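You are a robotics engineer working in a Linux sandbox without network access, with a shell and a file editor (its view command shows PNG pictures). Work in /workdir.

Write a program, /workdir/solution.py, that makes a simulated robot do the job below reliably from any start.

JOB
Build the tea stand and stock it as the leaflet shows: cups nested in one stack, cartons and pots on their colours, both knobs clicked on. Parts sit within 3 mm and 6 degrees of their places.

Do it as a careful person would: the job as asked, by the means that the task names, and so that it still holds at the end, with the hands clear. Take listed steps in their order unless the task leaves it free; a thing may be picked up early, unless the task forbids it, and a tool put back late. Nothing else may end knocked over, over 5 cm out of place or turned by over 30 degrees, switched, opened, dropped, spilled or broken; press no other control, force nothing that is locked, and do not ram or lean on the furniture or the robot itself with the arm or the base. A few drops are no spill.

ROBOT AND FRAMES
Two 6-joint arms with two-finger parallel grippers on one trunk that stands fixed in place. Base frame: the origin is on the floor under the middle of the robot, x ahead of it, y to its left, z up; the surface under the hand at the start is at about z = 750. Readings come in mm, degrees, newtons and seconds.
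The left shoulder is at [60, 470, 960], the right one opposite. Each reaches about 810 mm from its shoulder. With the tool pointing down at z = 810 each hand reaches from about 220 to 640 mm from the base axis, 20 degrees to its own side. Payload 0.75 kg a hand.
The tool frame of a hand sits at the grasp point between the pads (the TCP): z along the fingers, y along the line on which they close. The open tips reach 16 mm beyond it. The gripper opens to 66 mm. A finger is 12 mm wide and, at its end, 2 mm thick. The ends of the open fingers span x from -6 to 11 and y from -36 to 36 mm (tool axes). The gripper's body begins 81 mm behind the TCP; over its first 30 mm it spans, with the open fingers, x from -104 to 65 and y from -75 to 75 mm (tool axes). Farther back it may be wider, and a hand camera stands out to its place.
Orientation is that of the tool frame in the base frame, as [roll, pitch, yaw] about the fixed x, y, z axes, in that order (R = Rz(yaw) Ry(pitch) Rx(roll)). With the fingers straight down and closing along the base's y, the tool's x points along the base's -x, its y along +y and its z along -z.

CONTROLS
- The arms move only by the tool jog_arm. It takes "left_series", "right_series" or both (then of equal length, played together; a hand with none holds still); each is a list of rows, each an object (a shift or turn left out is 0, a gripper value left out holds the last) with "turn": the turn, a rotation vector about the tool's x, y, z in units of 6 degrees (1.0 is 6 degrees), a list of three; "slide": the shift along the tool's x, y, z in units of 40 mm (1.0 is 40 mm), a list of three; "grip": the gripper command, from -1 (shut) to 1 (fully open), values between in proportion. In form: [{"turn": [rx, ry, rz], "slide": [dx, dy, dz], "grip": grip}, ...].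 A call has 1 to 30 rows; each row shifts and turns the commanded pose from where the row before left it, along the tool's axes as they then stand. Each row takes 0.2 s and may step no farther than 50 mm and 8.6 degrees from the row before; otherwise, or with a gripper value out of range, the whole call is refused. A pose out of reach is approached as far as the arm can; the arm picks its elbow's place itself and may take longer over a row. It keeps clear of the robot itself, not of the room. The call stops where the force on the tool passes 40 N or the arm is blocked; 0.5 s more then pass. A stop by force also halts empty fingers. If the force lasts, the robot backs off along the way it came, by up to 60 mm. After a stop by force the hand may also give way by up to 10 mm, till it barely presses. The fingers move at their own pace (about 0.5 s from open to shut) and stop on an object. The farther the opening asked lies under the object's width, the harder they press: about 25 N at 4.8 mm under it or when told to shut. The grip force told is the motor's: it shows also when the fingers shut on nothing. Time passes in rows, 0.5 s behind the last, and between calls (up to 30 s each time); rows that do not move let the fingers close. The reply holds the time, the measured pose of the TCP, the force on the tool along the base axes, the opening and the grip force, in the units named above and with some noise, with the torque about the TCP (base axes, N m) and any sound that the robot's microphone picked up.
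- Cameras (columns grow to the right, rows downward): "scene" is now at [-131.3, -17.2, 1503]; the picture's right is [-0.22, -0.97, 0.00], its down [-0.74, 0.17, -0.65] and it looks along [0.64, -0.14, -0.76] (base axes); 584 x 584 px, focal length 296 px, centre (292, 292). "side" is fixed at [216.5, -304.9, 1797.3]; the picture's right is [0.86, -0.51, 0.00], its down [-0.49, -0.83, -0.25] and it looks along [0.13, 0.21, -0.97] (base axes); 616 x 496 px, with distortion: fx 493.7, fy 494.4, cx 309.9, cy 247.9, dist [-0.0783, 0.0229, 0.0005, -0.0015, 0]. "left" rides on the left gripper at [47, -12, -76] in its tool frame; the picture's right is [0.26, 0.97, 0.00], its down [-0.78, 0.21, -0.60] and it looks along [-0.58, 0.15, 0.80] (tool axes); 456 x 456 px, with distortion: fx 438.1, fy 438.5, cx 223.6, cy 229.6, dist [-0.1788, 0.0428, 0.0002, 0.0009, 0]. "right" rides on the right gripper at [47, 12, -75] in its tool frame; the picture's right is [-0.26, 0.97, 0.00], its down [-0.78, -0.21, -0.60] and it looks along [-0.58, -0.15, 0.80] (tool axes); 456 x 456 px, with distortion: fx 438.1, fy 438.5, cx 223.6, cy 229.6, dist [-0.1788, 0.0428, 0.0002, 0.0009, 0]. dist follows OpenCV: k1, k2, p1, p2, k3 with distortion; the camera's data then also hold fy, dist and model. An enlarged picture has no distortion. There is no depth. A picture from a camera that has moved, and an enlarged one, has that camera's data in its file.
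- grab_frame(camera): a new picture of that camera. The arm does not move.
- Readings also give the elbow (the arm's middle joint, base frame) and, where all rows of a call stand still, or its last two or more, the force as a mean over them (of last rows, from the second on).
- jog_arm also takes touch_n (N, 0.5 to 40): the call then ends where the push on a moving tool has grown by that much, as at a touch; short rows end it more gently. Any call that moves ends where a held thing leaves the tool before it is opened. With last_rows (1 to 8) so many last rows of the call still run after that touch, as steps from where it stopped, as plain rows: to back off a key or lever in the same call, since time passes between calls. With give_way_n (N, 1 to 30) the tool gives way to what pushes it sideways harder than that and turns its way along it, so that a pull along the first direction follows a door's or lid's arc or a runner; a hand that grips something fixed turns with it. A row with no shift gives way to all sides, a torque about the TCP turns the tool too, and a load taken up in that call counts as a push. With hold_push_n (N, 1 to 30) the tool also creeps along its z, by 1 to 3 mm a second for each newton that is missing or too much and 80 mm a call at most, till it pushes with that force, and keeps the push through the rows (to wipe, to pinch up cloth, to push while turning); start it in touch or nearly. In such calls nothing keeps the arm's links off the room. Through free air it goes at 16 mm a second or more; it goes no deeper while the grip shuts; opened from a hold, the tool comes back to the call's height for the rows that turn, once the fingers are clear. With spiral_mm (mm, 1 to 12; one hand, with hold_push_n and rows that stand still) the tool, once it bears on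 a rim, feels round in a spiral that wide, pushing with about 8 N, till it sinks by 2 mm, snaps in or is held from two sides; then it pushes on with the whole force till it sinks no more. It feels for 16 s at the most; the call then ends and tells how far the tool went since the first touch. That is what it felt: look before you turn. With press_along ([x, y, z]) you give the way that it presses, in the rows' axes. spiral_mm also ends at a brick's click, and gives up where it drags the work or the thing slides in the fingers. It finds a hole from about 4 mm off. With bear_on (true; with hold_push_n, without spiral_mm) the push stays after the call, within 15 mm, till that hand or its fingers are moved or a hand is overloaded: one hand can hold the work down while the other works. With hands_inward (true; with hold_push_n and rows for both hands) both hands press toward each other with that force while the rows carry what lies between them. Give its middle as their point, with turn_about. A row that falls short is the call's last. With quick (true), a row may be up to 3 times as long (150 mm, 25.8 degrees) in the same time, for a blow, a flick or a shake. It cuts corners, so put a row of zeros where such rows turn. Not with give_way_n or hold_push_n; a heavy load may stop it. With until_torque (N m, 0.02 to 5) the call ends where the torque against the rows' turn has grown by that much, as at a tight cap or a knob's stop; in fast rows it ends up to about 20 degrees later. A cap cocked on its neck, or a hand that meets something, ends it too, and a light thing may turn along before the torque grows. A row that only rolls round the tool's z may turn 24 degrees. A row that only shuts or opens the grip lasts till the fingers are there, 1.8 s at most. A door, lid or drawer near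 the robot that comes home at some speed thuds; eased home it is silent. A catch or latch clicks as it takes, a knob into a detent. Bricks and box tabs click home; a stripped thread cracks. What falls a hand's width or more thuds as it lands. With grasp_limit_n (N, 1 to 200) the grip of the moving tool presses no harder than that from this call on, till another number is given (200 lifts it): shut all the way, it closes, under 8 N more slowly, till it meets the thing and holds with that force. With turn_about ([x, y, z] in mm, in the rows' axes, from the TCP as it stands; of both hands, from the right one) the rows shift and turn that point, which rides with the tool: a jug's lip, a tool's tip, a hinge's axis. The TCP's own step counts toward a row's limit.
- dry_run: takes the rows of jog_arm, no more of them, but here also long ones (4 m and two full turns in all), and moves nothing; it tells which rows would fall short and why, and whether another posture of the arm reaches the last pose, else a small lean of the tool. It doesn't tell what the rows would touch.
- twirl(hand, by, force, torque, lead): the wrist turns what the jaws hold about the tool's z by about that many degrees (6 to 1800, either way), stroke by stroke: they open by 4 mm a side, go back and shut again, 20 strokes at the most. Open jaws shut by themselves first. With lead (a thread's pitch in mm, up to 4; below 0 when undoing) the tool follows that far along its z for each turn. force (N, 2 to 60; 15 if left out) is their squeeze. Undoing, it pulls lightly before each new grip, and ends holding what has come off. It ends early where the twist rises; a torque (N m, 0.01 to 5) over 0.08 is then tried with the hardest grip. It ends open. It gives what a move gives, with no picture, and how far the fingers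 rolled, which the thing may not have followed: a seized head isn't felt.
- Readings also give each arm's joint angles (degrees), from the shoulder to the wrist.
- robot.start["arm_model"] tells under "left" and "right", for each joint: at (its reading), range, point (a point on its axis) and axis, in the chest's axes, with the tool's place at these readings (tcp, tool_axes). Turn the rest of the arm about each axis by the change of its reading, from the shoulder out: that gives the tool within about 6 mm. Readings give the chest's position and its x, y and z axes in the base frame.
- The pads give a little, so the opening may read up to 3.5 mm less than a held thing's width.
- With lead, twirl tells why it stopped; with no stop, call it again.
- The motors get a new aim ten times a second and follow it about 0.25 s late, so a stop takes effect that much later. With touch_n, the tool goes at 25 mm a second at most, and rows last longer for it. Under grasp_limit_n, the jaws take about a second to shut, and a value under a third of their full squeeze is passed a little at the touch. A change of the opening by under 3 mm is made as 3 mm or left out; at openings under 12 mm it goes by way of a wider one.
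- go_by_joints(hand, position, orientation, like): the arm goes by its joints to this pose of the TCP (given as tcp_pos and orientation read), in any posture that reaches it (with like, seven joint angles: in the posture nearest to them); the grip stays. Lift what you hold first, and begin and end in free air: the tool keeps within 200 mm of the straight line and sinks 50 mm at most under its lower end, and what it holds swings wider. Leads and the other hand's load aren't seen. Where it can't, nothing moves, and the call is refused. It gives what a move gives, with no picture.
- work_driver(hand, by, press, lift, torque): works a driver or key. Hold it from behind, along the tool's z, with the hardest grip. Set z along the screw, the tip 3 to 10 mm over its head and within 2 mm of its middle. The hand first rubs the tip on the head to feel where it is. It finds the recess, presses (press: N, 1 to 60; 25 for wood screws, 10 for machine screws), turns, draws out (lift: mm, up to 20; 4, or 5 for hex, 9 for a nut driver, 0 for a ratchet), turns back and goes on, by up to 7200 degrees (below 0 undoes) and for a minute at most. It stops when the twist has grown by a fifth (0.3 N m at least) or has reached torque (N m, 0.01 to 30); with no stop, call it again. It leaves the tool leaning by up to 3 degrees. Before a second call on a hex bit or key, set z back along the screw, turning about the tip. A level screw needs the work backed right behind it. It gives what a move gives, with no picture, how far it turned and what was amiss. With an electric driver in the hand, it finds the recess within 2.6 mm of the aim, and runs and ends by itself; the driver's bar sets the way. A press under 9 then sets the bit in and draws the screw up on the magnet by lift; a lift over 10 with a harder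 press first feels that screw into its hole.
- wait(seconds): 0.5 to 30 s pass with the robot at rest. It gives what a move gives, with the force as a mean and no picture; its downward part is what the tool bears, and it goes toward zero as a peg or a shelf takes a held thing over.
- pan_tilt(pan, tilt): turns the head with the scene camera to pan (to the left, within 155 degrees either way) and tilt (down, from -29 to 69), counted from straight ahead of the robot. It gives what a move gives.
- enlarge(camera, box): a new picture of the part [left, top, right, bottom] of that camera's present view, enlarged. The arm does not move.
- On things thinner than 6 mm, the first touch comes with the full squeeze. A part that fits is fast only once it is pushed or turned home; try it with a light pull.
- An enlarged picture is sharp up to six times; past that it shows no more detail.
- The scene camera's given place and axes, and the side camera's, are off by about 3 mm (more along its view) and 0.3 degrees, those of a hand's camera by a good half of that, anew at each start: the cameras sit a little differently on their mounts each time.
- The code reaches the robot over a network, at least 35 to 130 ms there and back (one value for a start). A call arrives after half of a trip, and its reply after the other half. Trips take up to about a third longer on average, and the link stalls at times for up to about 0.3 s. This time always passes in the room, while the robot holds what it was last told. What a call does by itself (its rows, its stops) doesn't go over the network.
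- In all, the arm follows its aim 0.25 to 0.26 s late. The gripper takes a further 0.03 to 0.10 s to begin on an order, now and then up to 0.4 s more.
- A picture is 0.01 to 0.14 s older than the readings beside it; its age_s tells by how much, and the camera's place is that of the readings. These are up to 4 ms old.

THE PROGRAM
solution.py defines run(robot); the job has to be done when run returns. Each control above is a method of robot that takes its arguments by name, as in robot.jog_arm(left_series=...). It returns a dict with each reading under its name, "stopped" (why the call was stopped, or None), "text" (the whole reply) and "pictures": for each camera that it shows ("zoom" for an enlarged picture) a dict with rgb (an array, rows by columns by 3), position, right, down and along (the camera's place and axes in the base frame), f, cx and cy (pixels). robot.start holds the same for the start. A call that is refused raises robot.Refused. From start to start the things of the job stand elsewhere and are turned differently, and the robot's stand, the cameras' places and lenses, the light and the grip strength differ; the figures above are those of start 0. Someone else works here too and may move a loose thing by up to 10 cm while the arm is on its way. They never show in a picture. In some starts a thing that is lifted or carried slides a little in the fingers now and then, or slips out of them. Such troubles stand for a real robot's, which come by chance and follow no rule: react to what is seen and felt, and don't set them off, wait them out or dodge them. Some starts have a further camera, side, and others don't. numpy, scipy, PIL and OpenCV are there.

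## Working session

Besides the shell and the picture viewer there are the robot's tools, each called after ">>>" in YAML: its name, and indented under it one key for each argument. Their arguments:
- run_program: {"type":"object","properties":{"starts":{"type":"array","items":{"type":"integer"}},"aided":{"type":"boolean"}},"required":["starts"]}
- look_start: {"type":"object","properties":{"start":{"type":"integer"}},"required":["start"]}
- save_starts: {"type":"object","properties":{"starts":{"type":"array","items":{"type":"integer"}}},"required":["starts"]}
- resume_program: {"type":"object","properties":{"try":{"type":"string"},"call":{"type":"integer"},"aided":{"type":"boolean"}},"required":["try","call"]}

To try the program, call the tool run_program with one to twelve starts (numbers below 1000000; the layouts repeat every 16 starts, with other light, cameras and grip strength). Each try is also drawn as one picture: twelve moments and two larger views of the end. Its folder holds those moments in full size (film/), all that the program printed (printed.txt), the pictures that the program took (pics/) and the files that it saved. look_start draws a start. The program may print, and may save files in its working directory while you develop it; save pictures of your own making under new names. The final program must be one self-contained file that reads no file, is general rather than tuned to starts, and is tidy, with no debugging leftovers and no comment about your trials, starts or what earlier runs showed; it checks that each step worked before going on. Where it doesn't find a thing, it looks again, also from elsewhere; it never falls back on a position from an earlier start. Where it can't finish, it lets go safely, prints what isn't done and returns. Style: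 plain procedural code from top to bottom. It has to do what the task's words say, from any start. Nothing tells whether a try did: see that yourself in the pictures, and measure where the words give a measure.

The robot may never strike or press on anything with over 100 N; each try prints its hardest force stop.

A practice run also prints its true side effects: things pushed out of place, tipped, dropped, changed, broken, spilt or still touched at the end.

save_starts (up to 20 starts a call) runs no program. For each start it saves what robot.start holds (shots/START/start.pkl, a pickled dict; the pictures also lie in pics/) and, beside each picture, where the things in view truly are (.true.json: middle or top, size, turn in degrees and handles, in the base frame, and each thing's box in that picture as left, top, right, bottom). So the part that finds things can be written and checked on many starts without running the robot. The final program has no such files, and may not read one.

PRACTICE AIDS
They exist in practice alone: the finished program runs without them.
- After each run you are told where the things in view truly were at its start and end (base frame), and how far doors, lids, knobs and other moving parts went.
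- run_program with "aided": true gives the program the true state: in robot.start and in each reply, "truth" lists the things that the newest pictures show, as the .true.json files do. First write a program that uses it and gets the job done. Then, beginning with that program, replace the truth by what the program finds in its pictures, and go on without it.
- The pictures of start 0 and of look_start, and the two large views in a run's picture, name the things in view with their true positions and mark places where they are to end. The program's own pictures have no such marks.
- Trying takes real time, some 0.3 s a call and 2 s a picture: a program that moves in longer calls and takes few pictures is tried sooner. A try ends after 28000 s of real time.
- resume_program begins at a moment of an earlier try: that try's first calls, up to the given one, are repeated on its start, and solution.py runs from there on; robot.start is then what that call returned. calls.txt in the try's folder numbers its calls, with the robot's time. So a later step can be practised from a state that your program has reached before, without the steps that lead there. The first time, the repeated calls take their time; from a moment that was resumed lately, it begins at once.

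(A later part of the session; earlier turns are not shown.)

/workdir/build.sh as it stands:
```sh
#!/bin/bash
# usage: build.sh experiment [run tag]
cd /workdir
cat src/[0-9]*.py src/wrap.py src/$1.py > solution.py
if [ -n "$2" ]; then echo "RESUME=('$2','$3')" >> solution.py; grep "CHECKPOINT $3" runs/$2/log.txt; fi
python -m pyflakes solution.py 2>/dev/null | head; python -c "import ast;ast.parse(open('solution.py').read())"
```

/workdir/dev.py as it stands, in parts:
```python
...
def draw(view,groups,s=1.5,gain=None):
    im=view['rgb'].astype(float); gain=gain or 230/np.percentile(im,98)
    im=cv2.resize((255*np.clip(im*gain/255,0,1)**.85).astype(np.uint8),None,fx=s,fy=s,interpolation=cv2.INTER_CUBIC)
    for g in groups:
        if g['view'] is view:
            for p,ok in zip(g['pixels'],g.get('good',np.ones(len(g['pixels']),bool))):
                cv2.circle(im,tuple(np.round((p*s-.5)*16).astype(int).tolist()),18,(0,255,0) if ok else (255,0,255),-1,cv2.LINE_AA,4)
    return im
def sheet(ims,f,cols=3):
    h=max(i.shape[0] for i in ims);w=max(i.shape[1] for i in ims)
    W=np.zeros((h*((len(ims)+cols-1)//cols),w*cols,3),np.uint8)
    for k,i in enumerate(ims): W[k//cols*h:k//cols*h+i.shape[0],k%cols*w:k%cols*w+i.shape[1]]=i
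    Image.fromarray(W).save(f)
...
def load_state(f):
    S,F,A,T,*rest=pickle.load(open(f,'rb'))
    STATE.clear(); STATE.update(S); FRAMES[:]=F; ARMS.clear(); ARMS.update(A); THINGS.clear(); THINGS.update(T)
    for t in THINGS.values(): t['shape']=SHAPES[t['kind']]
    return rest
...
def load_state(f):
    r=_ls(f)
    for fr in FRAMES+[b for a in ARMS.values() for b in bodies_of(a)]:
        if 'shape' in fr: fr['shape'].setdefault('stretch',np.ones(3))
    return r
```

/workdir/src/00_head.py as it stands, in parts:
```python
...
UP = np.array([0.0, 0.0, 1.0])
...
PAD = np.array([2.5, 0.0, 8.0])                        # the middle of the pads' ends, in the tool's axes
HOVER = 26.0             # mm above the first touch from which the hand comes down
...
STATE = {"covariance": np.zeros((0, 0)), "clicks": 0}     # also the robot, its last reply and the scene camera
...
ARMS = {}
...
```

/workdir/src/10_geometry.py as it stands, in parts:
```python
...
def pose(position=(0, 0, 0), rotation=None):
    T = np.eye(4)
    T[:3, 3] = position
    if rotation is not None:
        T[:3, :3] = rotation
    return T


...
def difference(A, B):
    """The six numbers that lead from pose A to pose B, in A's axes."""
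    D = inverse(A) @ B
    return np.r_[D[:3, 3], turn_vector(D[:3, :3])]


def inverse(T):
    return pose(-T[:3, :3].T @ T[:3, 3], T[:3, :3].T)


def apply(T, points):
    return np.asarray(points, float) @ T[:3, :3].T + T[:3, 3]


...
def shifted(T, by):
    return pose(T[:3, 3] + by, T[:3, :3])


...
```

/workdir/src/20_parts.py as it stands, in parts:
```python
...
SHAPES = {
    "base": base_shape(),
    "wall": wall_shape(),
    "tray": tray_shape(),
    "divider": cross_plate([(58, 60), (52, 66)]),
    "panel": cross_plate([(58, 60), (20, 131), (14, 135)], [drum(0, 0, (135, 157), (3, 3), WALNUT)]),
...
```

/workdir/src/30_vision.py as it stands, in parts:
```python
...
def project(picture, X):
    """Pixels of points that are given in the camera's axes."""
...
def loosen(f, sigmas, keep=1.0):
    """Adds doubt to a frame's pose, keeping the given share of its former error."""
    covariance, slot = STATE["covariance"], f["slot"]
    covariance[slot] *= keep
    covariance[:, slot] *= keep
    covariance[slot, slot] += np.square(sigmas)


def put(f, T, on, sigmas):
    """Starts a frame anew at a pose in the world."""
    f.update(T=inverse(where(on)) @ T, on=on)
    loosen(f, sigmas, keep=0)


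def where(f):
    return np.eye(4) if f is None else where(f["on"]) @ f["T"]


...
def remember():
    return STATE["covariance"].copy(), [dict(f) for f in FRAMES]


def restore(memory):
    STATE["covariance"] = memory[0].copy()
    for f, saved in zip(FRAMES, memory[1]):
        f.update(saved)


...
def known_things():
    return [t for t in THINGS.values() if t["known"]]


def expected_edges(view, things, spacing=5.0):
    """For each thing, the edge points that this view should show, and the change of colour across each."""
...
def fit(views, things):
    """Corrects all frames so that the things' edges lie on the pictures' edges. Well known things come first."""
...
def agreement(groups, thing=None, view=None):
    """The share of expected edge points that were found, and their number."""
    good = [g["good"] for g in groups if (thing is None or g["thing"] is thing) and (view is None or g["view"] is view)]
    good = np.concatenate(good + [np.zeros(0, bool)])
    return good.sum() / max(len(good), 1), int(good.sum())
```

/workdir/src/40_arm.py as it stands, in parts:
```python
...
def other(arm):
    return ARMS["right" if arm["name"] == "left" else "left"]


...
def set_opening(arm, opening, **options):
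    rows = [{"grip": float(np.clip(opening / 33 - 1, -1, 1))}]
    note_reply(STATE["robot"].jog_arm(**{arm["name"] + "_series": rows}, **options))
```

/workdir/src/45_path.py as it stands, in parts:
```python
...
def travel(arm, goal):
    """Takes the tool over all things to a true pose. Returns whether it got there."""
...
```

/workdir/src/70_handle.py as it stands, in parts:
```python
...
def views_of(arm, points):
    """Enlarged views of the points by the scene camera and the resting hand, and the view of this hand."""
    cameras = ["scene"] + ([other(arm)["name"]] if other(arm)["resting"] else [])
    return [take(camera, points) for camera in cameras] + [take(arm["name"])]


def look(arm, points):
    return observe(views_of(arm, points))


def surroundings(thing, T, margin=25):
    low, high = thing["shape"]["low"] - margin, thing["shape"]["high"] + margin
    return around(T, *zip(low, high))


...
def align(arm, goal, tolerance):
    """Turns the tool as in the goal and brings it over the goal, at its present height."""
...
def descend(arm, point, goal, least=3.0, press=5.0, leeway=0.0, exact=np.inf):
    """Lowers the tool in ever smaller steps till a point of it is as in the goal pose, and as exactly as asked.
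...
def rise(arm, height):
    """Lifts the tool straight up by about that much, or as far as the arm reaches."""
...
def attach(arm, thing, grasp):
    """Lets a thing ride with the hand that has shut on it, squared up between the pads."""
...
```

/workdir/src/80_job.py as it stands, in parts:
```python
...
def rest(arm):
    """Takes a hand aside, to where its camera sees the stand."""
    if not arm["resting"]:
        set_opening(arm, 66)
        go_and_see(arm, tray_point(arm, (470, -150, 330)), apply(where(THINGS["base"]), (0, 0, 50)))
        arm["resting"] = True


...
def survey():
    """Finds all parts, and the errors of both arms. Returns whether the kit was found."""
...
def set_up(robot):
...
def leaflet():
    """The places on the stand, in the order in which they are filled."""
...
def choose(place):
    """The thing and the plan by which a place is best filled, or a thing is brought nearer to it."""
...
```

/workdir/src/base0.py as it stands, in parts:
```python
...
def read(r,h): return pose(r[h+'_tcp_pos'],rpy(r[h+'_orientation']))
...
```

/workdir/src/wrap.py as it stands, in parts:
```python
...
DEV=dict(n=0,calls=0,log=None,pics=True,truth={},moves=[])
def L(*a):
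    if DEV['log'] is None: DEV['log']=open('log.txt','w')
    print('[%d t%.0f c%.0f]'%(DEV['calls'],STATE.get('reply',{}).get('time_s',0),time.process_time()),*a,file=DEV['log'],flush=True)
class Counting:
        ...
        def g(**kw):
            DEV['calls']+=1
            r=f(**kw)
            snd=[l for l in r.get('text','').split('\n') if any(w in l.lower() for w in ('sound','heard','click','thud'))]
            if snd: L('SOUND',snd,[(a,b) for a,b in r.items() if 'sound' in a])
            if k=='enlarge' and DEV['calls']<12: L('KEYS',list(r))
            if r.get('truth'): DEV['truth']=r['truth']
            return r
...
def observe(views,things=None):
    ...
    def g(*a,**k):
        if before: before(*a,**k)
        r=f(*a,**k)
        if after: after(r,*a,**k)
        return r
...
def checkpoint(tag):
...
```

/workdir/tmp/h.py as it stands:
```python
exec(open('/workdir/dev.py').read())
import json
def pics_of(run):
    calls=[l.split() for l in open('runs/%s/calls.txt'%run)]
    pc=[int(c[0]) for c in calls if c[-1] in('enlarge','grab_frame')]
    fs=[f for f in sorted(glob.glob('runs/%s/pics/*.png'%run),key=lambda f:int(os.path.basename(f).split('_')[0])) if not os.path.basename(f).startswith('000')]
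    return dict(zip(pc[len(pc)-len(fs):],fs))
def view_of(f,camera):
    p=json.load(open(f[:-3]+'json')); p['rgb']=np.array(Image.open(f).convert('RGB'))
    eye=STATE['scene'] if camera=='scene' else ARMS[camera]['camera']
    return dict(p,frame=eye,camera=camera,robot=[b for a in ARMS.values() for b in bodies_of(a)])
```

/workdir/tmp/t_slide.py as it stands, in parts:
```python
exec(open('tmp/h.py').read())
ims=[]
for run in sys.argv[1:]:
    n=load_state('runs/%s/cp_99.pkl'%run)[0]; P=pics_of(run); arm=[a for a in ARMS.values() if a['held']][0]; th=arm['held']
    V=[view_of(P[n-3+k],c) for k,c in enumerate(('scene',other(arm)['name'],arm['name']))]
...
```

View /workdir/tmp/a.png

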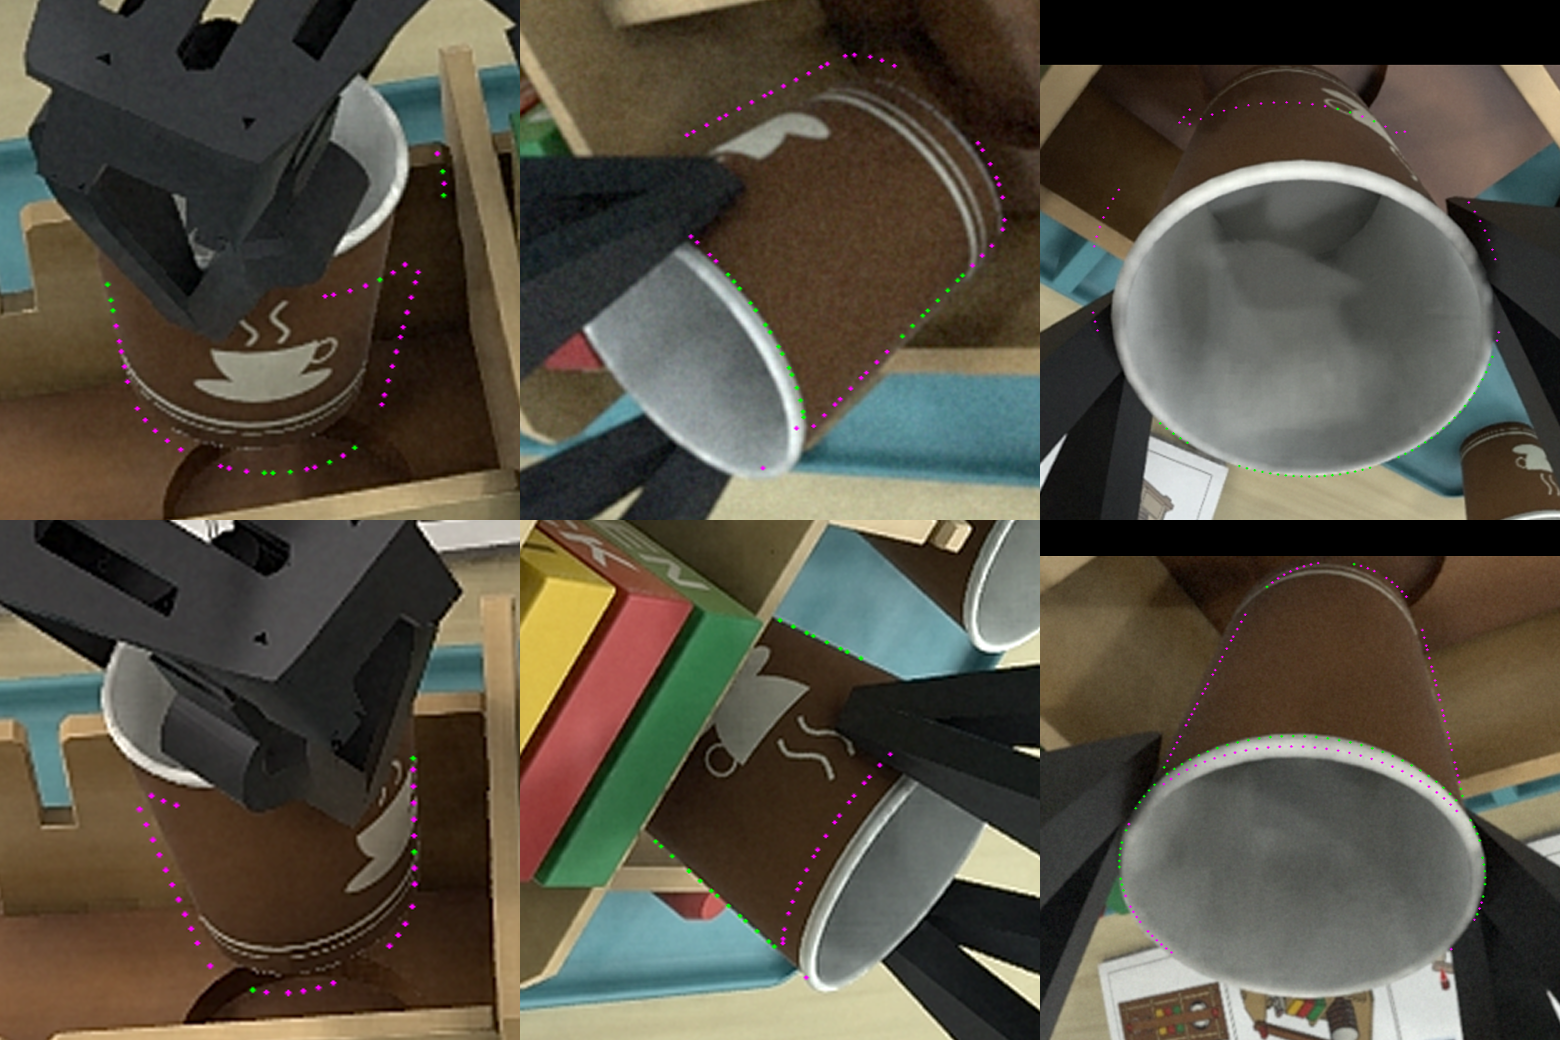

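```bash
cd /workdir; export OMP_NUM_THREADS=1 OPENBLAS_NUM_THREADS=1; cat > tmp/t_cup.py <<'E'
exec(open('tmp/h.py').read())
ims=[]
for run in ('032_start0','032_start13','032_start14'):
    n=load_state('runs/%s/cp_99.pkl'%run)[0]; P=pics_of(run); arm=[a for a in ARMS.values() if a['held']][0]; th=arm['held']
    V=[view_of(P[n-3+k],c) for k,c in enumerate(('scene',other(arm)['name'],arm['name']))]
    T0=where(arm['tool'])@inverse(arm['grasp']['held'])
    mem=remember(); res=[]
    for sy,sx,sz in itertools.product((0.84,0.88,0.92),(0.94,1.0,1.06),(0.94,1,1.06,1.12)):
        restore(mem); th['shape']=dict(SHAPES['cup'],stretch=np.array([sx,sy,sz]))
        put(arm['grip'],where(arm['tool']),arm['tool'],(2,.5,2,1,3,.5)); put(th,T0@pose((0,0,-31*(sz-1))),arm['grip'],np.full(6,.05))
        G=fit(V,[th]); a=agreement(G,th); res.append((a[0],sx,sy,sz,remember(),[dict(g) for g in G],difference(T0,where(th))))
    res.sort(key=lambda r:-r[0]); print(run,arm['opening'])
    for b in res[:4]: print('  ',np.array(b[:4]),b[-1])
    b=res[0]; restore(b[4])
    for v in V:
        X=apply(inverse(where(v['frame']))@where(th),th['shape']['corners']); p=project(v,X); c=(p.min(0)+p.max(0))/2; h=np.ptp(p,axis=0).max()*.6
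        M=np.array([[260/h/2,0,260-c[0]*260/h],[0,260/h/2,260-c[1]*260/h]])
        ims.append(cv2.warpAffine(draw(v,b[5],2),M,(520,520),flags=cv2.INTER_CUBIC))
sheet(ims[:6],'tmp/a.png')
E
time python tmp/t_cup.py
```

```text
032_start0 51.4
   [0.48 0.94 0.92 1.06] [ 14.37   0.37   0.11   0.76 -10.37   0.19]
   [0.48 1.06 0.88 0.94] [ 4.62 -1.03  8.02 -0.94 -1.38 -0.17]
   [0.46 1.06 0.88 1.06] [ 3.18 -0.16  1.42 -0.3  -0.47 -0.11]
   [0.46 1.   0.84 1.06] [ 0.8   0.07  4.02 -0.47 -1.11 -0.12]
032_start13 49.2
   [0.46 0.94 0.84 0.94] [ 7.4   0.59  7.67  0.4  -5.61  0.12]
   [0.42 0.94 0.84 1.  ] [ 8.94  0.38  4.83  0.4  -6.79  0.13]
   [0.41 0.94 0.84 1.12] [ 9.83  0.65 -2.64  0.47 -6.63  0.17]
   [0.4  1.06 0.88 1.06] [14.04 -0.52  2.68 -0.17 -7.95  0.04]
032_start14 51.4
   [0.54 0.94 0.88 0.94] [ 3.38  0.2   6.19  0.19 -4.35  0.05]
   [0.53 0.94 0.88 1.06] [ 4.89  0.21 -0.36  0.24 -5.32  0.05]
   [0.52 1.   0.88 0.94] [ 5.51 -1.08  6.67 -1.22 -5.09 -0.29]
   [0.5  0.94 0.88 1.  ] [ 5.29 -1.19  3.08 -0.86 -5.75 -0.24]
real	0m21.002s
user	0m20.185s
sys	0m0.856s
```

View /workdir/tmp/a.png

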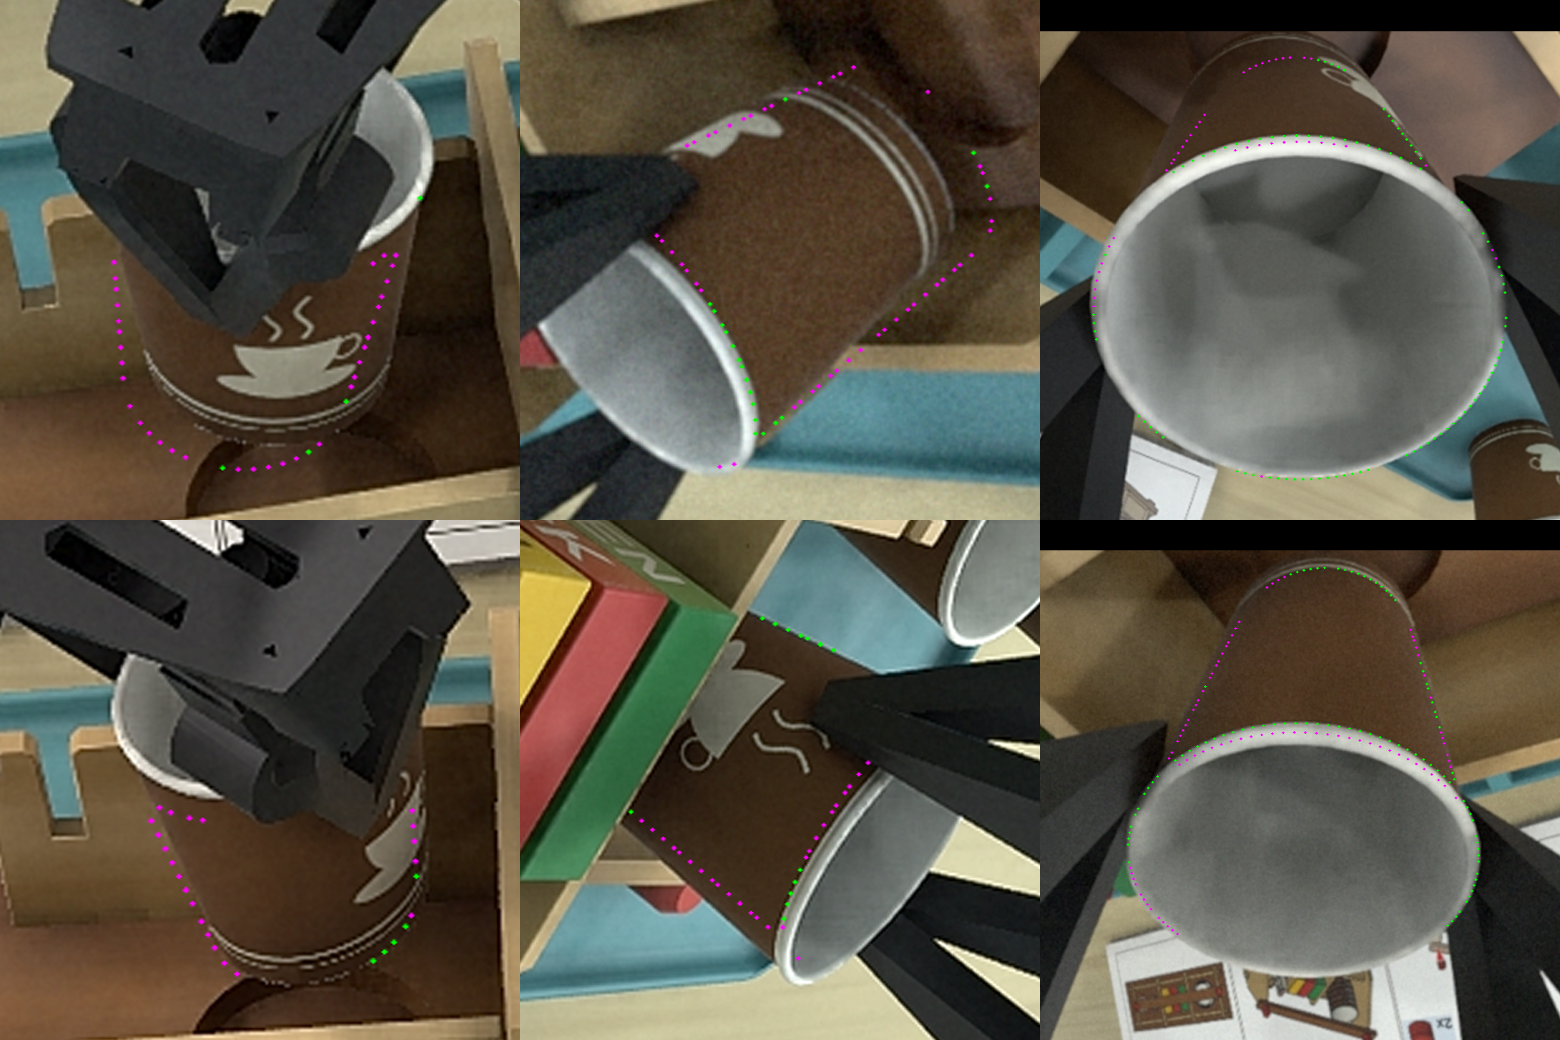

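```bash
cd /workdir; cat > src/e16.py <<'E'
def run(robot):
    robot=Counting(robot)
    set_up(robot); survey(); STATE['places']=leaflet()
    place=STATE['places'][9]
    plan=choose(place); arm,thing,grasp=plan['arm'],plan['thing'],plan['grasp']
    rest(other(arm))
    put(thing, plan["start"], thing["on"], (1.2, 1.2, 0.3, 0.3, 0.3, 0.1))
    arm['resting']=False; set_opening(arm,66)
    travel(arm, shifted(where(thing) @ grasp["T"], (grasp["depth"] + HOVER) * UP))
    for height in (grasp["depth"] + 4, 0):
        look(arm, surroundings(thing, where(thing)))
        if height: align(arm, where(thing) @ grasp["T"], 1.0)
        descend(arm, PAD, shifted(where(thing) @ grasp["T"], height * UP), exact=1.0)
    def tr():
        c=[t for t in DEV['truth'] if 'cup' in str(t.get('name',''))]
        L('TRUTH',sorted(c,key=lambda t:norm(np.subtract(t.get('middle',(0,0,0)),where(thing)[:3,3])))[:1], where(thing)[:3,3],apply(where(thing),(0,0,31)))
    look(arm, surroundings(thing, where(thing))); tr(); checkpoint('a0')
    for k,f in enumerate((1,1.5,2,3,4)):
        set_opening(arm,0,grasp_limit_n=f); L('GRIP',f,arm['opening'],STATE['reply'][arm['name']+'_finger_force'])
        if k==0:
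            attach(arm,thing,grasp); rise(arm,40); L('GRIP',f,arm['opening'])
        V=views_of(arm,surroundings(thing,where(thing))); tr(); checkpoint('a%d'%(k+1))
        if k==0: observe(V)
E
./build.sh e16
```

```text
(no output)
```

>>> run_program:
  starts: [0,13]
  aided: true

```text
start 0: the program ran to its end; ended at 106 s after 86 calls; force stops 0; side effects: caddy cup3 is still touched; picture: runs/033_start0/film.png
truly, at the start (base frame, mm): stand base middle [467.0, -141.0, 768.0], turned -91.0 degrees; long wall middle [374.0, -139.0, 783.0], turned -91.0 degrees; long wall middle [321.0, -139.0, 783.0], turned -91.0 degrees; short divider middle [515.0, -347.0, 788.0], turned -91.0 degrees; short divider middle [514.0, -387.0, 788.0], turned -91.0 degrees; tall end panel middle [514.0, -427.0, 833.0], turned -91.0 degrees; tall end panel middle [513.0, -467.0, 833.0], turned -91.0 degrees; top rail middle [570.0, -142.0, 776.0], turned -91.0 degrees; small tea cup middle [321.0, 199.0, 786.0], turned -145.0 degrees; small tea cup middle [441.0, 175.0, 786.0], turned -91.0 degrees; small tea cup middle [548.0, 196.0, 786.0], turned 22.0 degrees; small tea cup middle [355.0, 57.0, 786.0], turned 1.0 degrees; small tea cup middle [429.0, 82.0, 786.0], turned -91.0 degrees; tea carton middle [392.0, -405.0, 794.0], turned -91.0 degrees; tea carton middle [391.0, -465.0, 794.0], turned -91.0 degrees; tea carton middle [410.0, -345.0, 794.0], turned 149.0 degrees
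truly, at the end (base frame, mm): stand base middle [467.0, -141.0, 768.0], turned -91.0 degrees; long wall middle [374.0, -139.0, 783.0], turned -91.0 degrees; long wall middle [321.0, -139.0, 783.0], turned -91.0 degrees; short divider middle [515.0, -347.0, 788.0], turned -91.0 degrees; short divider middle [514.0, -387.0, 788.0], turned -91.0 degrees; tall end panel middle [514.0, -427.0, 833.0], turned -91.0 degrees; tall end panel middle [513.0, -467.0, 833.0], turned -91.0 degrees; top rail middle [570.0, -142.0, 776.0], turned -91.0 degrees; small tea cup middle [321.0, 199.0, 786.0], turned -145.0 degrees; small tea cup middle [441.0, 175.0, 786.0], turned -91.0 degrees; small tea cup middle [548.0, 196.0, 831.0], turned 23.0 degrees; small tea cup middle [355.0, 57.0, 786.0], turned 1.0 degrees; small tea cup middle [429.0, 82.0, 786.0], turned -91.0 degrees; tea carton middle [392.0, -405.0, 794.0], turned -91.0 degrees; tea carton middle [391.0, -465.0, 794.0], turned -91.0 degrees; tea carton middle [410.0, -345.0, 794.0], turned 149.0 degrees

start 13: the program ran to its end; ended at 102 s after 84 calls; force stops 0; side effects: caddy cup3 is still touched; picture: runs/033_start13/film.png
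truly, at the start (base frame, mm): stand base middle [534.0, -32.0, 768.0], turned -90.0 degrees; long wall middle [441.0, -32.0, 783.0], turned -90.0 degrees; long wall middle [388.0, -32.0, 783.0], turned -90.0 degrees; short divider middle [585.0, -237.0, 788.0], turned -90.0 degrees; short divider middle [585.0, -277.0, 788.0], turned -90.0 degrees; tall end panel middle [585.0, -317.0, 833.0], turned -90.0 degrees; tall end panel middle [585.0, -357.0, 833.0], turned -90.0 degrees; top rail middle [637.0, -32.0, 776.0], turned -90.0 degrees; small tea cup middle [376.0, 274.0, 786.0], turned -123.0 degrees; small tea cup middle [503.0, 283.0, 786.0], turned -90.0 degrees; small tea cup middle [603.0, 283.0, 786.0], turned -90.0 degrees; small tea cup middle [398.0, 190.0, 786.0], turned -90.0 degrees; small tea cup middle [493.0, 190.0, 786.0], turned -90.0 degrees; tea carton middle [502.0, -302.0, 794.0], turned -180.0 degrees; tea carton middle [463.0, -357.0, 794.0], turned -90.0 degrees; tea carton middle [429.0, -249.0, 794.0], turned -167.0 degrees
truly, at the end (base frame, mm): stand base middle [534.0, -32.0, 768.0], turned -90.0 degrees; long wall middle [441.0, -32.0, 783.0], turned -90.0 degrees; long wall middle [388.0, -32.0, 783.0], turned -90.0 degrees; short divider middle [585.0, -237.0, 788.0], turned -90.0 degrees; short divider middle [585.0, -277.0, 788.0], turned -90.0 degrees; tall end panel middle [585.0, -317.0, 833.0], turned -90.0 degrees; tall end panel middle [585.0, -357.0, 833.0], turned -90.0 degrees; top rail middle [637.0, -32.0, 776.0], turned -90.0 degrees; small tea cup middle [376.0, 274.0, 786.0], turned -123.0 degrees; small tea cup middle [503.0, 283.0, 786.0], turned -90.0 degrees; small tea cup middle [604.0, 282.0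, 830.0], turned -91.0 degrees; small tea cup middle [398.0, 190.0, 786.0], turned -90.0 degrees; small tea cup middle [493.0, 190.0, 786.0], turned -90.0 degrees; tea carton middle [502.0, -302.0, 794.0], turned -180.0 degrees; tea carton middle [463.0, -357.0, 794.0], turned -90.0 degrees; tea carton middle [429.0, -249.0, 794.0], turned -167.0 degrees
```

```bash
cd /workdir; export OMP_NUM_THREADS=1 OPENBLAS_NUM_THREADS=1; for s in 0 13; do grep -E "GRIP|TRUTH|look 1[2-9]" runs/033_start$s/log.txt | cut -c1-330; done
cat > tmp/t_cup.py <<'E'
exec(open('tmp/h.py').read())
ims=[]
run=sys.argv[1]
for tag in ('a1','a5'):
    n=load_state('runs/%s/cp_%s.pkl'%(run,tag))[0]; P=pics_of(run); arm=[a for a in ARMS.values() if a['held']][0]; th=arm['held']
    V=[view_of(P[n-3+k],c) for k,c in enumerate(('scene',other(arm)['name'],arm['name']))]
    G=fit(V,[th]) if tag=='a1' else [g for v in V for g in expected_edges(v,[th])]
    print(tag,arm['opening'],where(th)[:3,3],agreement(G,th) if tag=='a1' else '')
    for v in V:
        X=apply(inverse(where(v['frame']))@where(th),th['shape']['corners']); p=project(v,X); c=(p.min(0)+p.max(0))/2; h=np.ptp(p,axis=0).max()*.6
        M=np.array([[260/h/2,0,260-c[0]*260/h],[0,260/h/2,260-c[1]*260/h]])
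        ims.append(cv2.warpAffine(draw(v,G,2),M,(520,520),flags=cv2.INTER_CUBIC))
sheet(ims[:6],'tmp/a.png')
E
python tmp/t_cup.py 033_start0
```

```text
[41 t79 c20] look 12 s0.91 r0.75 l0.89 corr 0.2 
[50 t85 c21] look 13 s0.90 r0.75 l0.61 corr 0.5 
[58 t90 c21] look 14 s0.91 r0.74 l0.69 corr 0.5 
[58 t90 c21] TRUTH [{'name': 'small tea cup', 'centre': [321.0, 199.0, 786.0], 'size': [61.0, 61.0, 62.0], 'yaw': -145.0, 'tilt': 0, 'foot_top_z': [755.0, 817.0]}] [550.19 195.92 755.38] [550.16 196.01 786.38]
[60 t93 c21] GRIP 1 56.4 1.6
[62 t95 c21] GRIP 1 55.6
[65 t95 c21] TRUTH [{'name': 'small tea cup', 'centre': [321.0, 199.0, 786.0], 'size': [61.0, 61.0, 62.0], 'yaw': -145.0, 'tilt': 0, 'foot_top_z': [755.0, 817.0]}] [546.25 197.52 795.99] [546.66 197.37 826.99]
[66 t96 c22] look 15 s0.90 r0.73 l0.59 corr 0.4 SLIDE [ 3.8  0.5  0.8  0.6 -2.  -0. ] 0.64[26, 72, 73] at  
[67 t99 c22] GRIP 1.5 51.0 2.3
[70 t99 c22] TRUTH [{'name': 'small tea cup', 'centre': [321.0, 199.0, 786.0], 'size': [61.0, 61.0, 62.0], 'yaw': -145.0, 'tilt': 0, 'foot_top_z': [755.0, 817.0]}] [550.79 197.67 799.11] [550.03 197.3  830.1 ]
[72 t101 c22] GRIP 2 51.1 2.7
[75 t101 c22] TRUTH [{'name': 'small tea cup', 'centre': [321.0, 199.0, 786.0], 'size': [61.0, 61.0, 62.0], 'yaw': -145.0, 'tilt': 0, 'foot_top_z': [755.0, 817.0]}] [551.2  196.87 799.63] [550.33 196.55 830.62]
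[77 t103 c22] GRIP 3 51.1 2.5
[80 t103 c22] TRUTH [{'name': 'small tea cup', 'centre': [321.0, 199.0, 786.0], 'size': [61.0, 61.0, 62.0], 'yaw': -145.0, 'tilt': 0, 'foot_top_z': [755.0, 817.0]}] [551.4  196.57 800.14] [550.53 196.3  831.13]
[82 t105 c22] GRIP 4 51.1 2.7
[85 t105 c22] TRUTH [{'name': 'small tea cup', 'centre': [321.0, 199.0, 786.0], 'size': [61.0, 61.0, 62.0], 'yaw': -145.0, 'tilt': 0, 'foot_top_z': [755.0, 817.0]}] [551.5  196.47 800.65] [550.57 196.19 831.63]
[39 t74 c20] look 12 s0.94 r0.79 l0.91 corr 0.6 
[49 t81 c21] look 13 s0.93 r0.76 l0.79 corr 0.4 
[56 t85 c21] look 14 s0.93 r0.80 l0.74 corr 0.2 
[56 t85 c21] TRUTH [{'name': 'small tea cup', 'centre': [376.0, 274.0, 786.0], 'size': [61.0, 61.0, 62.0], 'yaw': -123.0, 'tilt': 0, 'foot_top_z': [755.0, 817.0]}] [605.83 278.38 755.  ] [605.84 278.46 786.  ]
[58 t88 c21] GRIP 1 57.2 0.8
[60 t91 c21] GRIP 1 52.8
[63 t91 c21] TRUTH [{'name': 'small tea cup', 'centre': [376.0, 274.0, 786.0], 'size': [61.0, 61.0, 62.0], 'yaw': -123.0, 'tilt': 0, 'foot_top_z': [755.0, 817.0]}] [600.59 280.28 793.54] [601.27 280.13 824.53]
[64 t92 c22] look 15 s0.90 r0.86 l0.46 corr 0.5 SLIDE [ 6.1  1.7  1.1  1.3 -3.9 -0. ] 0.54[30, 95, 29] at  
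[65 t94 c22] GRIP 1.5 52.8 1.6
[68 t94 c22] TRUTH [{'name': 'small tea cup', 'centre': [376.0, 274.0, 786.0], 'size': [61.0, 61.0, 62.0], 'yaw': -123.0, 'tilt': 0, 'foot_top_z': [755.0, 817.0]}] [607.16 280.06 796.09] [605.59 279.77 827.05]
[70 t96 c22] GRIP 2 52.8 1.5
[73 t96 c22] TRUTH [{'name': 'small tea cup', 'centre': [376.0, 274.0, 786.0], 'size': [61.0, 61.0, 62.0], 'yaw': -123.0, 'tilt': 0, 'foot_top_z': [755.0, 817.0]}] [607.37 280.04 796.81] [605.74 279.76 827.76]
[75 t99 c22] GRIP 3 49.2 1.9
[78 t99 c22] TRUTH [{'name': 'small tea cup', 'centre': [376.0, 274.0, 786.0], 'size': [61.0, 61.0, 62.0], 'yaw': -123.0, 'tilt': 0, 'foot_top_z': [755.0, 817.0]}] [608.49 278.38 798.61] [606.82 278.34 829.56]
[80 t101 c22] GRIP 4 49.6 3.9
[83 t101 c22] TRUTH [{'name': 'small tea cup', 'centre': [376.0, 274.0, 786.0], 'size': [61.0, 61.0, 62.0], 'yaw': -123.0, 'tilt': 0, 'foot_top_z': [755.0, 817.0]}] [608.62 278.96 799.09] [606.93 278.82 830.04]
a1 55.6 [550.92 197.69 797.89] (np.float64(0.6221374045801527), 163)
a5 51.1 [551.49 196.37 800.95] 
```

View /workdir/tmp/a.png

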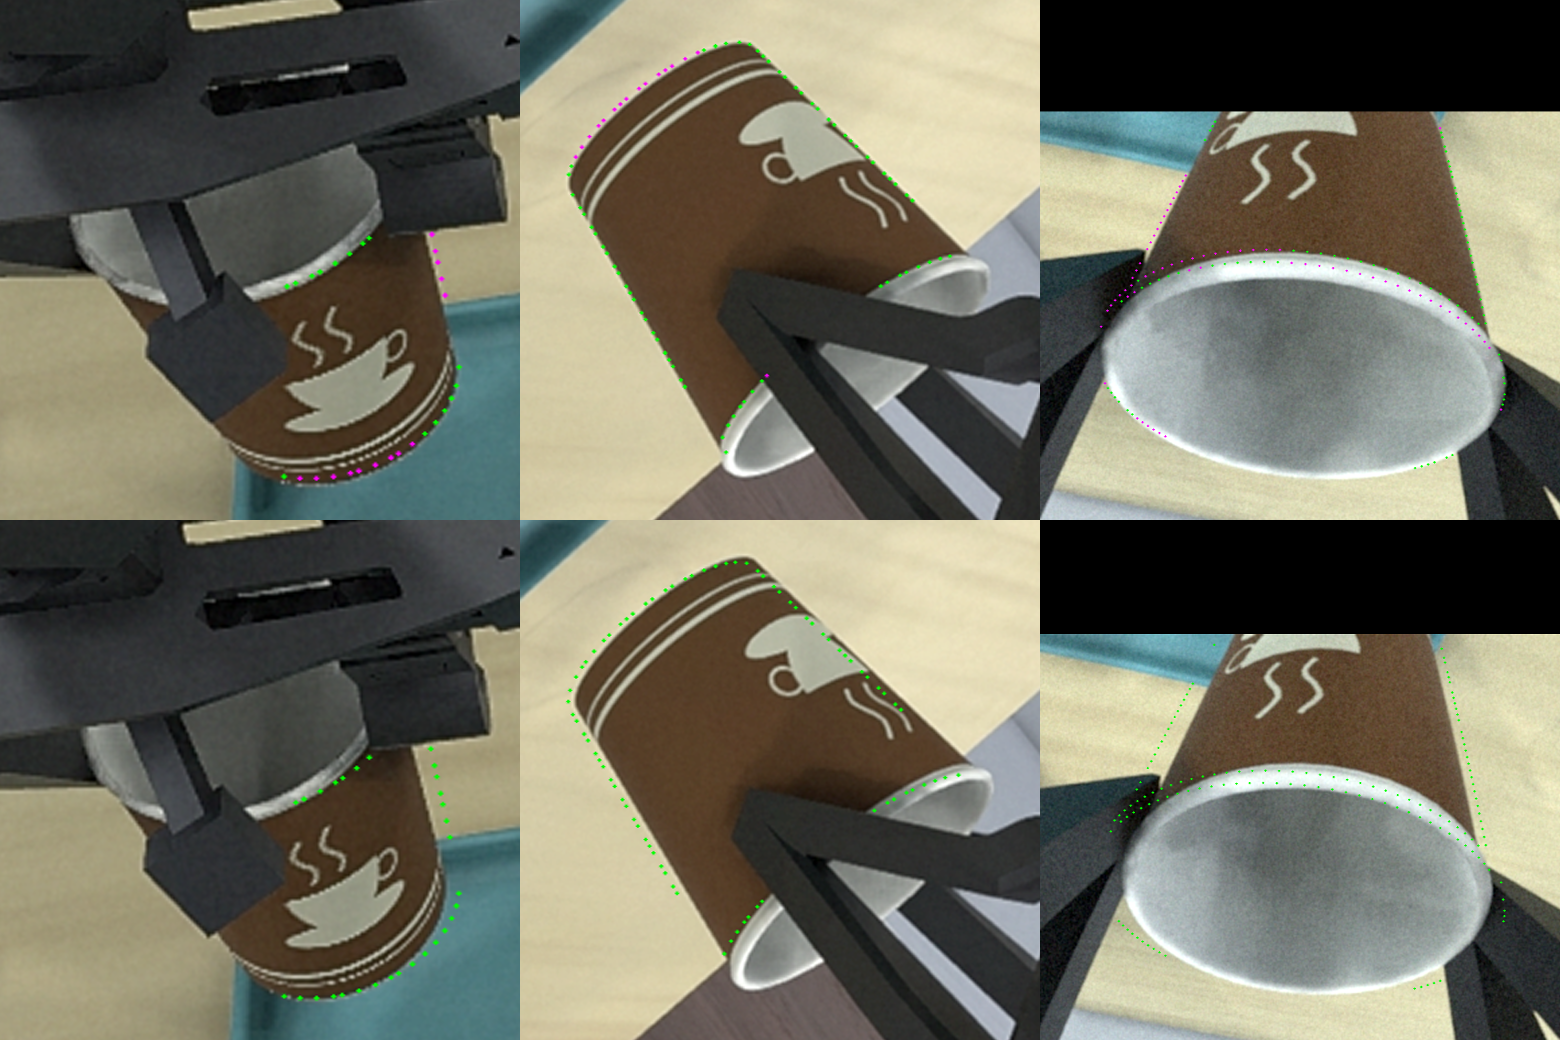

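```bash
cd /workdir; export OMP_NUM_THREADS=1 OPENBLAS_NUM_THREADS=1; cat > tmp/t_cup.py <<'E'
exec(open('tmp/h.py').read())
ims=[]
for run,tag in (('033_start0','a1'),('033_start0','a5'),('033_start13','a1'),('033_start13','a5')):
    n=load_state('runs/%s/cp_%s.pkl'%(run,tag))[0]; P=pics_of(run); arm=[a for a in ARMS.values() if a['held']][0]; th=arm['held']
    V=[view_of(P[n-3+k],c) for k,c in enumerate(('scene',other(arm)['name'],arm['name']))]
    loosen(arm['grip'],(2,.5,2,1,3,.5)); observe(V,[t for t in known_things() if t is not th])
    mem=remember(); T0=th['T'].copy()
    def score(s):
        restore(mem); th['shape']=dict(SHAPES['cup'],stretch=np.array(s)); th['T']=T0@pose((0,0,-45*(s[2]-1)))
        G=fit(V,[th]); m=np.concatenate([g['miss'] for g in G]); return np.mean(np.exp(-(m/1.0)**2)),G
    best=(0,)
    for sy,sx,sz in itertools.product(np.arange(.82,1.01,.03),(1.0,1.03,1.06),(1,1.03,1.06)):
        s=(sx,sy,sz); best=max(best,(score(s)[0],s))
    for d in (.015,.008):
        for k in (1,0,2,1,0,2):
            for sg in (1,-1):
                s=np.array(best[1]); s[k]+=sg*d; best=max(best,(score(s)[0],tuple(s)))
    _,G=score(best[1]); print(run,tag,arm['opening'],round(best[0],2),np.round(best[1],3),agreement(G,th),difference(where(arm['tool'])@inverse(arm['grasp']['held']),where(th)))
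    for v in V:
        X=apply(inverse(where(v['frame']))@where(th),th['shape']['corners']); p=project(v,X); c=(p.min(0)+p.max(0))/2; h=np.ptp(p,axis=0).max()*.6
        M=np.array([[260/h/2,0,260-c[0]*260/h],[0,260/h/2,260-c[1]*260/h]])
        if tag=='a5': ims.append(cv2.warpAffine(draw(v,G,2),M,(520,520),flags=cv2.INTER_CUBIC))
sheet(ims[:6],'tmp/a.png')
E
time python tmp/t_cup.py
```

```text
033_start0 a1 55.6 0.7 [1.01 0.96 1.01] (np.float64(0.8188679245283019), 217) [ 1.67 -1.04  1.81 -1.33 -2.34  0.02]
033_start0 a5 51.1 0.65 [1.01 0.89 1.  ] (np.float64(0.7348484848484849), 194) [ 2.31 -0.33  1.48 -0.65 -3.   -0.15]
033_start13 a1 52.8 0.71 [1.01 0.92 1.01] (np.float64(0.8116438356164384), 237) [ 6.63 -0.52  2.77 -0.61 -4.25  0.17]
033_start13 a5 49.6 0.69 [1.   0.86 0.98] (np.float64(0.7992957746478874), 227) [ 5.87 -0.09  1.77  0.02 -3.06  0.52]
real	0m54.209s
user	0m53.514s
sys	0m0.712s
```

View /workdir/tmp/a.png

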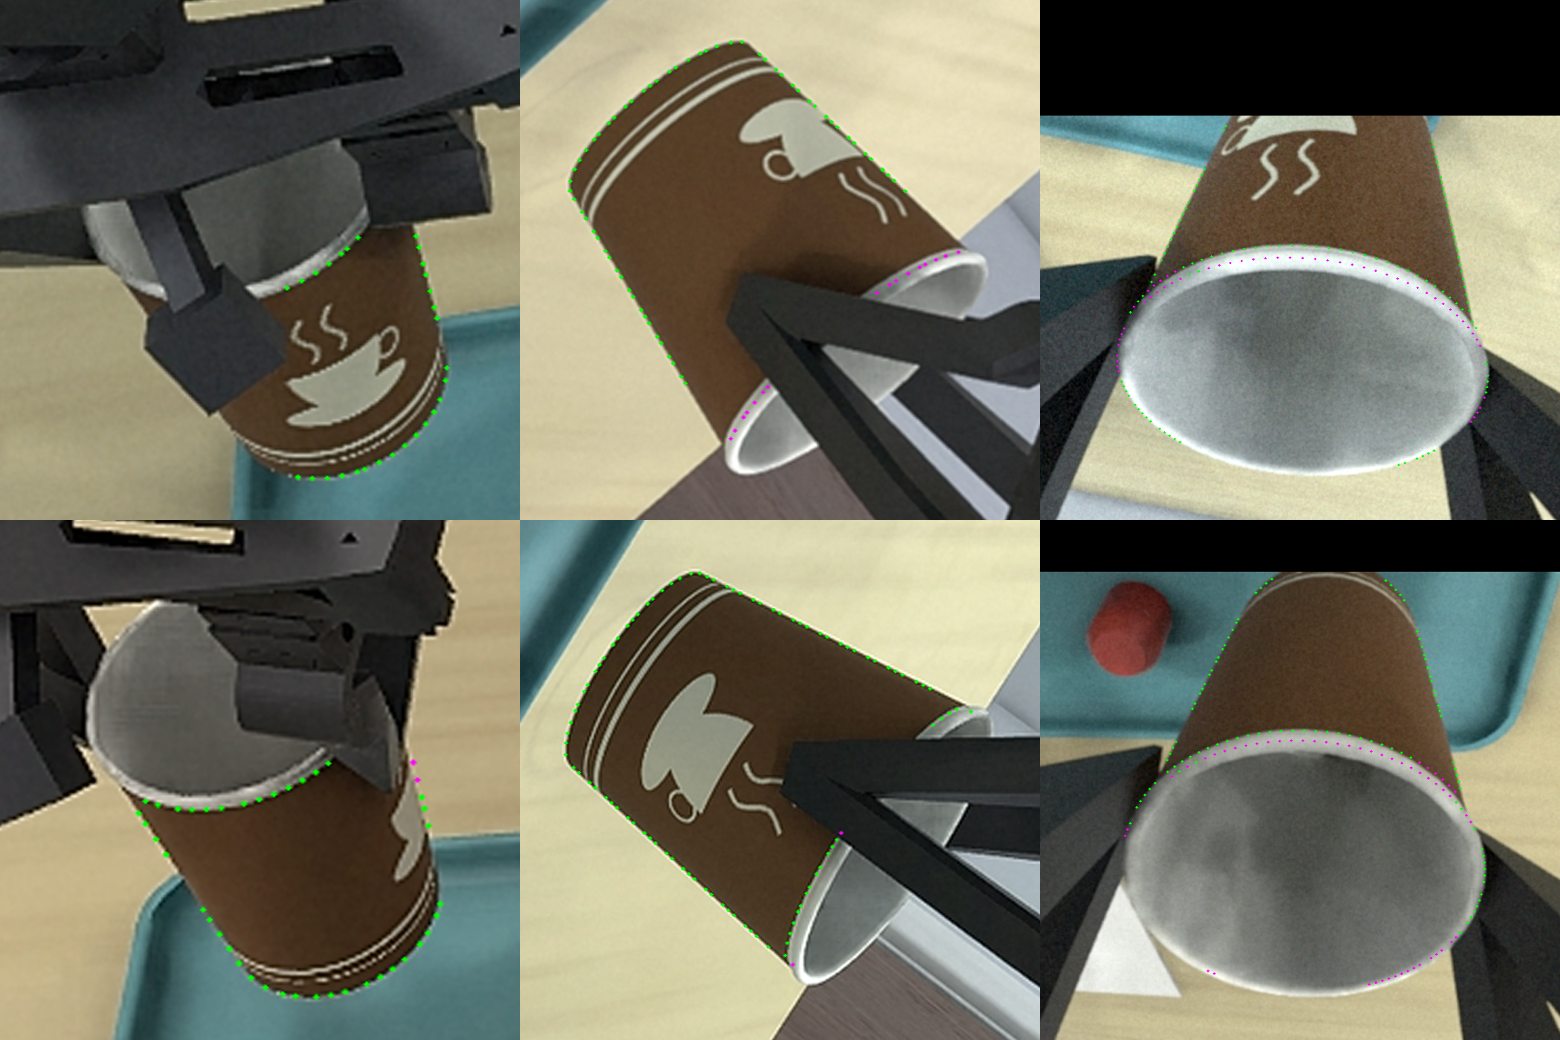

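```bash
cd /workdir; grep -E "look|SEEK|ENTER|RUB|PLAN|PICK|SEAT|CARRY|release" runs/032_start6/log.txt | awk '{n=substr($1,2)+0; if(n>=700&&n<=835)print}' | sed -e 's/ t[0-9]* c[0-9]*\]/]/' -e 's/  */ /g' | cut -c1-190; python -c "
import cv2,numpy as np
ims=[cv2.imread('runs/032_start6/v%03d.jpg'%k) for k in (86,89,97)]
cv2.imwrite('tmp/a.png',np.vstack(ims))"
```

```text
[700] look 83 s0.90 l0.87 r0.90 corr 0.2 
[700] CARRY True
[701] PLAN black black pot right cost 0.3 at [ 0. 0. 56.] w34 along [ 0.07 0.25 -0.97]
[707] look 84 s0.94 l0.98 r0.97 corr 0.4 
[717] look 85 s0.94 l0.92 r0.93 corr 0.3 
[725] PICK black pot True 32.4
[731] look 86 s0.88 l0.89 r0.88 corr 0.4 slip [ 1.6 0.6 0.6 0.4 -0. 0. ] 0.75[25, 20, 59] at [ 5.37 -1.44 135.96 0.87 -0.52 -0.11] 
[749] look 87 s0.87 l0.84 r0.64 corr 0.1 slip [ 0.1 -0.1 -0. -0.1 -0.1 -0. ] 0.48[7, 6, 49] at [ 0.31 0.17 16.89 -0.54 -0.42 0.05] POOR [('black pot', (0.48), 129)]
[749] SEEK [ 3.24 -0.06 17.17 -0.68 -3.03 -0. ]
[749] look 88 s0.86 l0.84 r0.72 corr 0.1 slip [ 0.2 -0.1 -0. -0.1 -0.1 -0. ] 0.56[5, 0, 69] at [ 3.45 -0.15 17.03 -0.74 -3.11 -0. ] 
[764] RUB False [-1.19 0.47 8.74 -0.7 -2.02 -0.09]
[764] ENTER (0, 0) [-1.19 0.47 8.74 -0.7 -2.02 -0.09]
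[768] look 89 s0.87 l0.84 r0.63 corr 0.1 slip [-0.4 -0.4 -0. -0.3 0.6 -0.1] 0.53[3, 0, 65] at [-1.61 0.3 8.72 -1.02 -1.43 -0.17] 
[768] SEEK [-0.24 0.34 7.12 -0.58 -3.53 -0.06]
[768] look 90 s0.87 l0.84 r0.63 corr 0.1 slip [ 0. 0.1 -0.2 0.2 0.1 0. ] 0.51[4, 0, 54] at [-0.3 0.61 6.88 -0.4 -3.49 -0.04] 
[773] look 91 s0.88 l0.87 r0.82 corr 0.4 SLIDE [-4.7 0.5 1.7 0.2 3.2 -0. ] 0.64[29, 18, 47] at [ -5.77 1.34 127.99 0.21 0.67 0.57] 
[773] SEEK [ -6.63 2.02 128.94 0.34 2.25 0.65]
[773] look 92 s0.88 l0.87 r0.85 corr 0.4 slip [ 0.2 -0.1 -0.2 -0.1 -0. -0. ] 0.70[27, 20, 54] at [ -6.16 1.59 128.81 0.29 2.18 0.65] 
[790] look 93 s0.86 l0.85 r0.58 corr 0.2 slip [ 0.5 -0.2 -0.5 -0.1 -0.2 0. ] 0.36[7, 4, 35] at [-0.59 -0.02 15.18 -0.3 -0.79 0.02] POOR [('black pot', (0.36), 128)]
[790] SEEK [ 2.75 -0.58 19.81 -0.98 -4.02 -0.17]
[790] look 94 s0.86 l0.85 r0.65 corr 0.2 slip [-1.7 -0. -1.1 0. 0.3 0. ] 0.51[2, 5, 60] at [ 1.01 -0.74 18.63 -0.96 -3.68 -0.16] 
[803] ENTER (0, 0) [ 0.95 -0.63 4.77 -0.93 -3.39 0.07]
[807] look 95 s0.86 l0.85 r0.58 corr 0.3 SLIDE [ 3.3 -0.3 -0.5 -0.3 -2.3 -0. ] 0.54[3, 0, 64] at [ 4.24 -0.44 4.33 -1.14 -5.71 0.06] 
[807] SEEK [ 2.59 -0. 1.25 -0.27 -3.57 0.27]
[807] look 96 s0.86 l0.85 r0.61 corr 0.3 slip [-0.7 -0.5 -1. -0.2 1. -0. ] 0.56[2, 0, 60] at [ 1.97 -0.06 0.09 -0.46 -2.54 0.21] 
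[807] SEAT True
[807] release [ 1.97 -0.06 0.09 -0.46 -2.54 0.21]
[813] look 97 s0.87 l0.85 r0.79 corr 0.5 POOR [('black pot', (0.4), 83)]
[813] CARRY False
[813] PLAN black black pot right cost 0.9 at [ 0. 0. 56.] w34 along [-0.21 0.19 -0.96]
[820] look 98 s0.87 l0.85 r0.94 corr 0.5 POOR [('black pot', (0.43), 23)]
[829] look 99 s0.86 l0.84 r0.85 corr 0.2 POOR [('black pot', (0.25), 68)]
[831] PICK black pot False 52.4
[831] CARRY False
[831] PLAN black None
```

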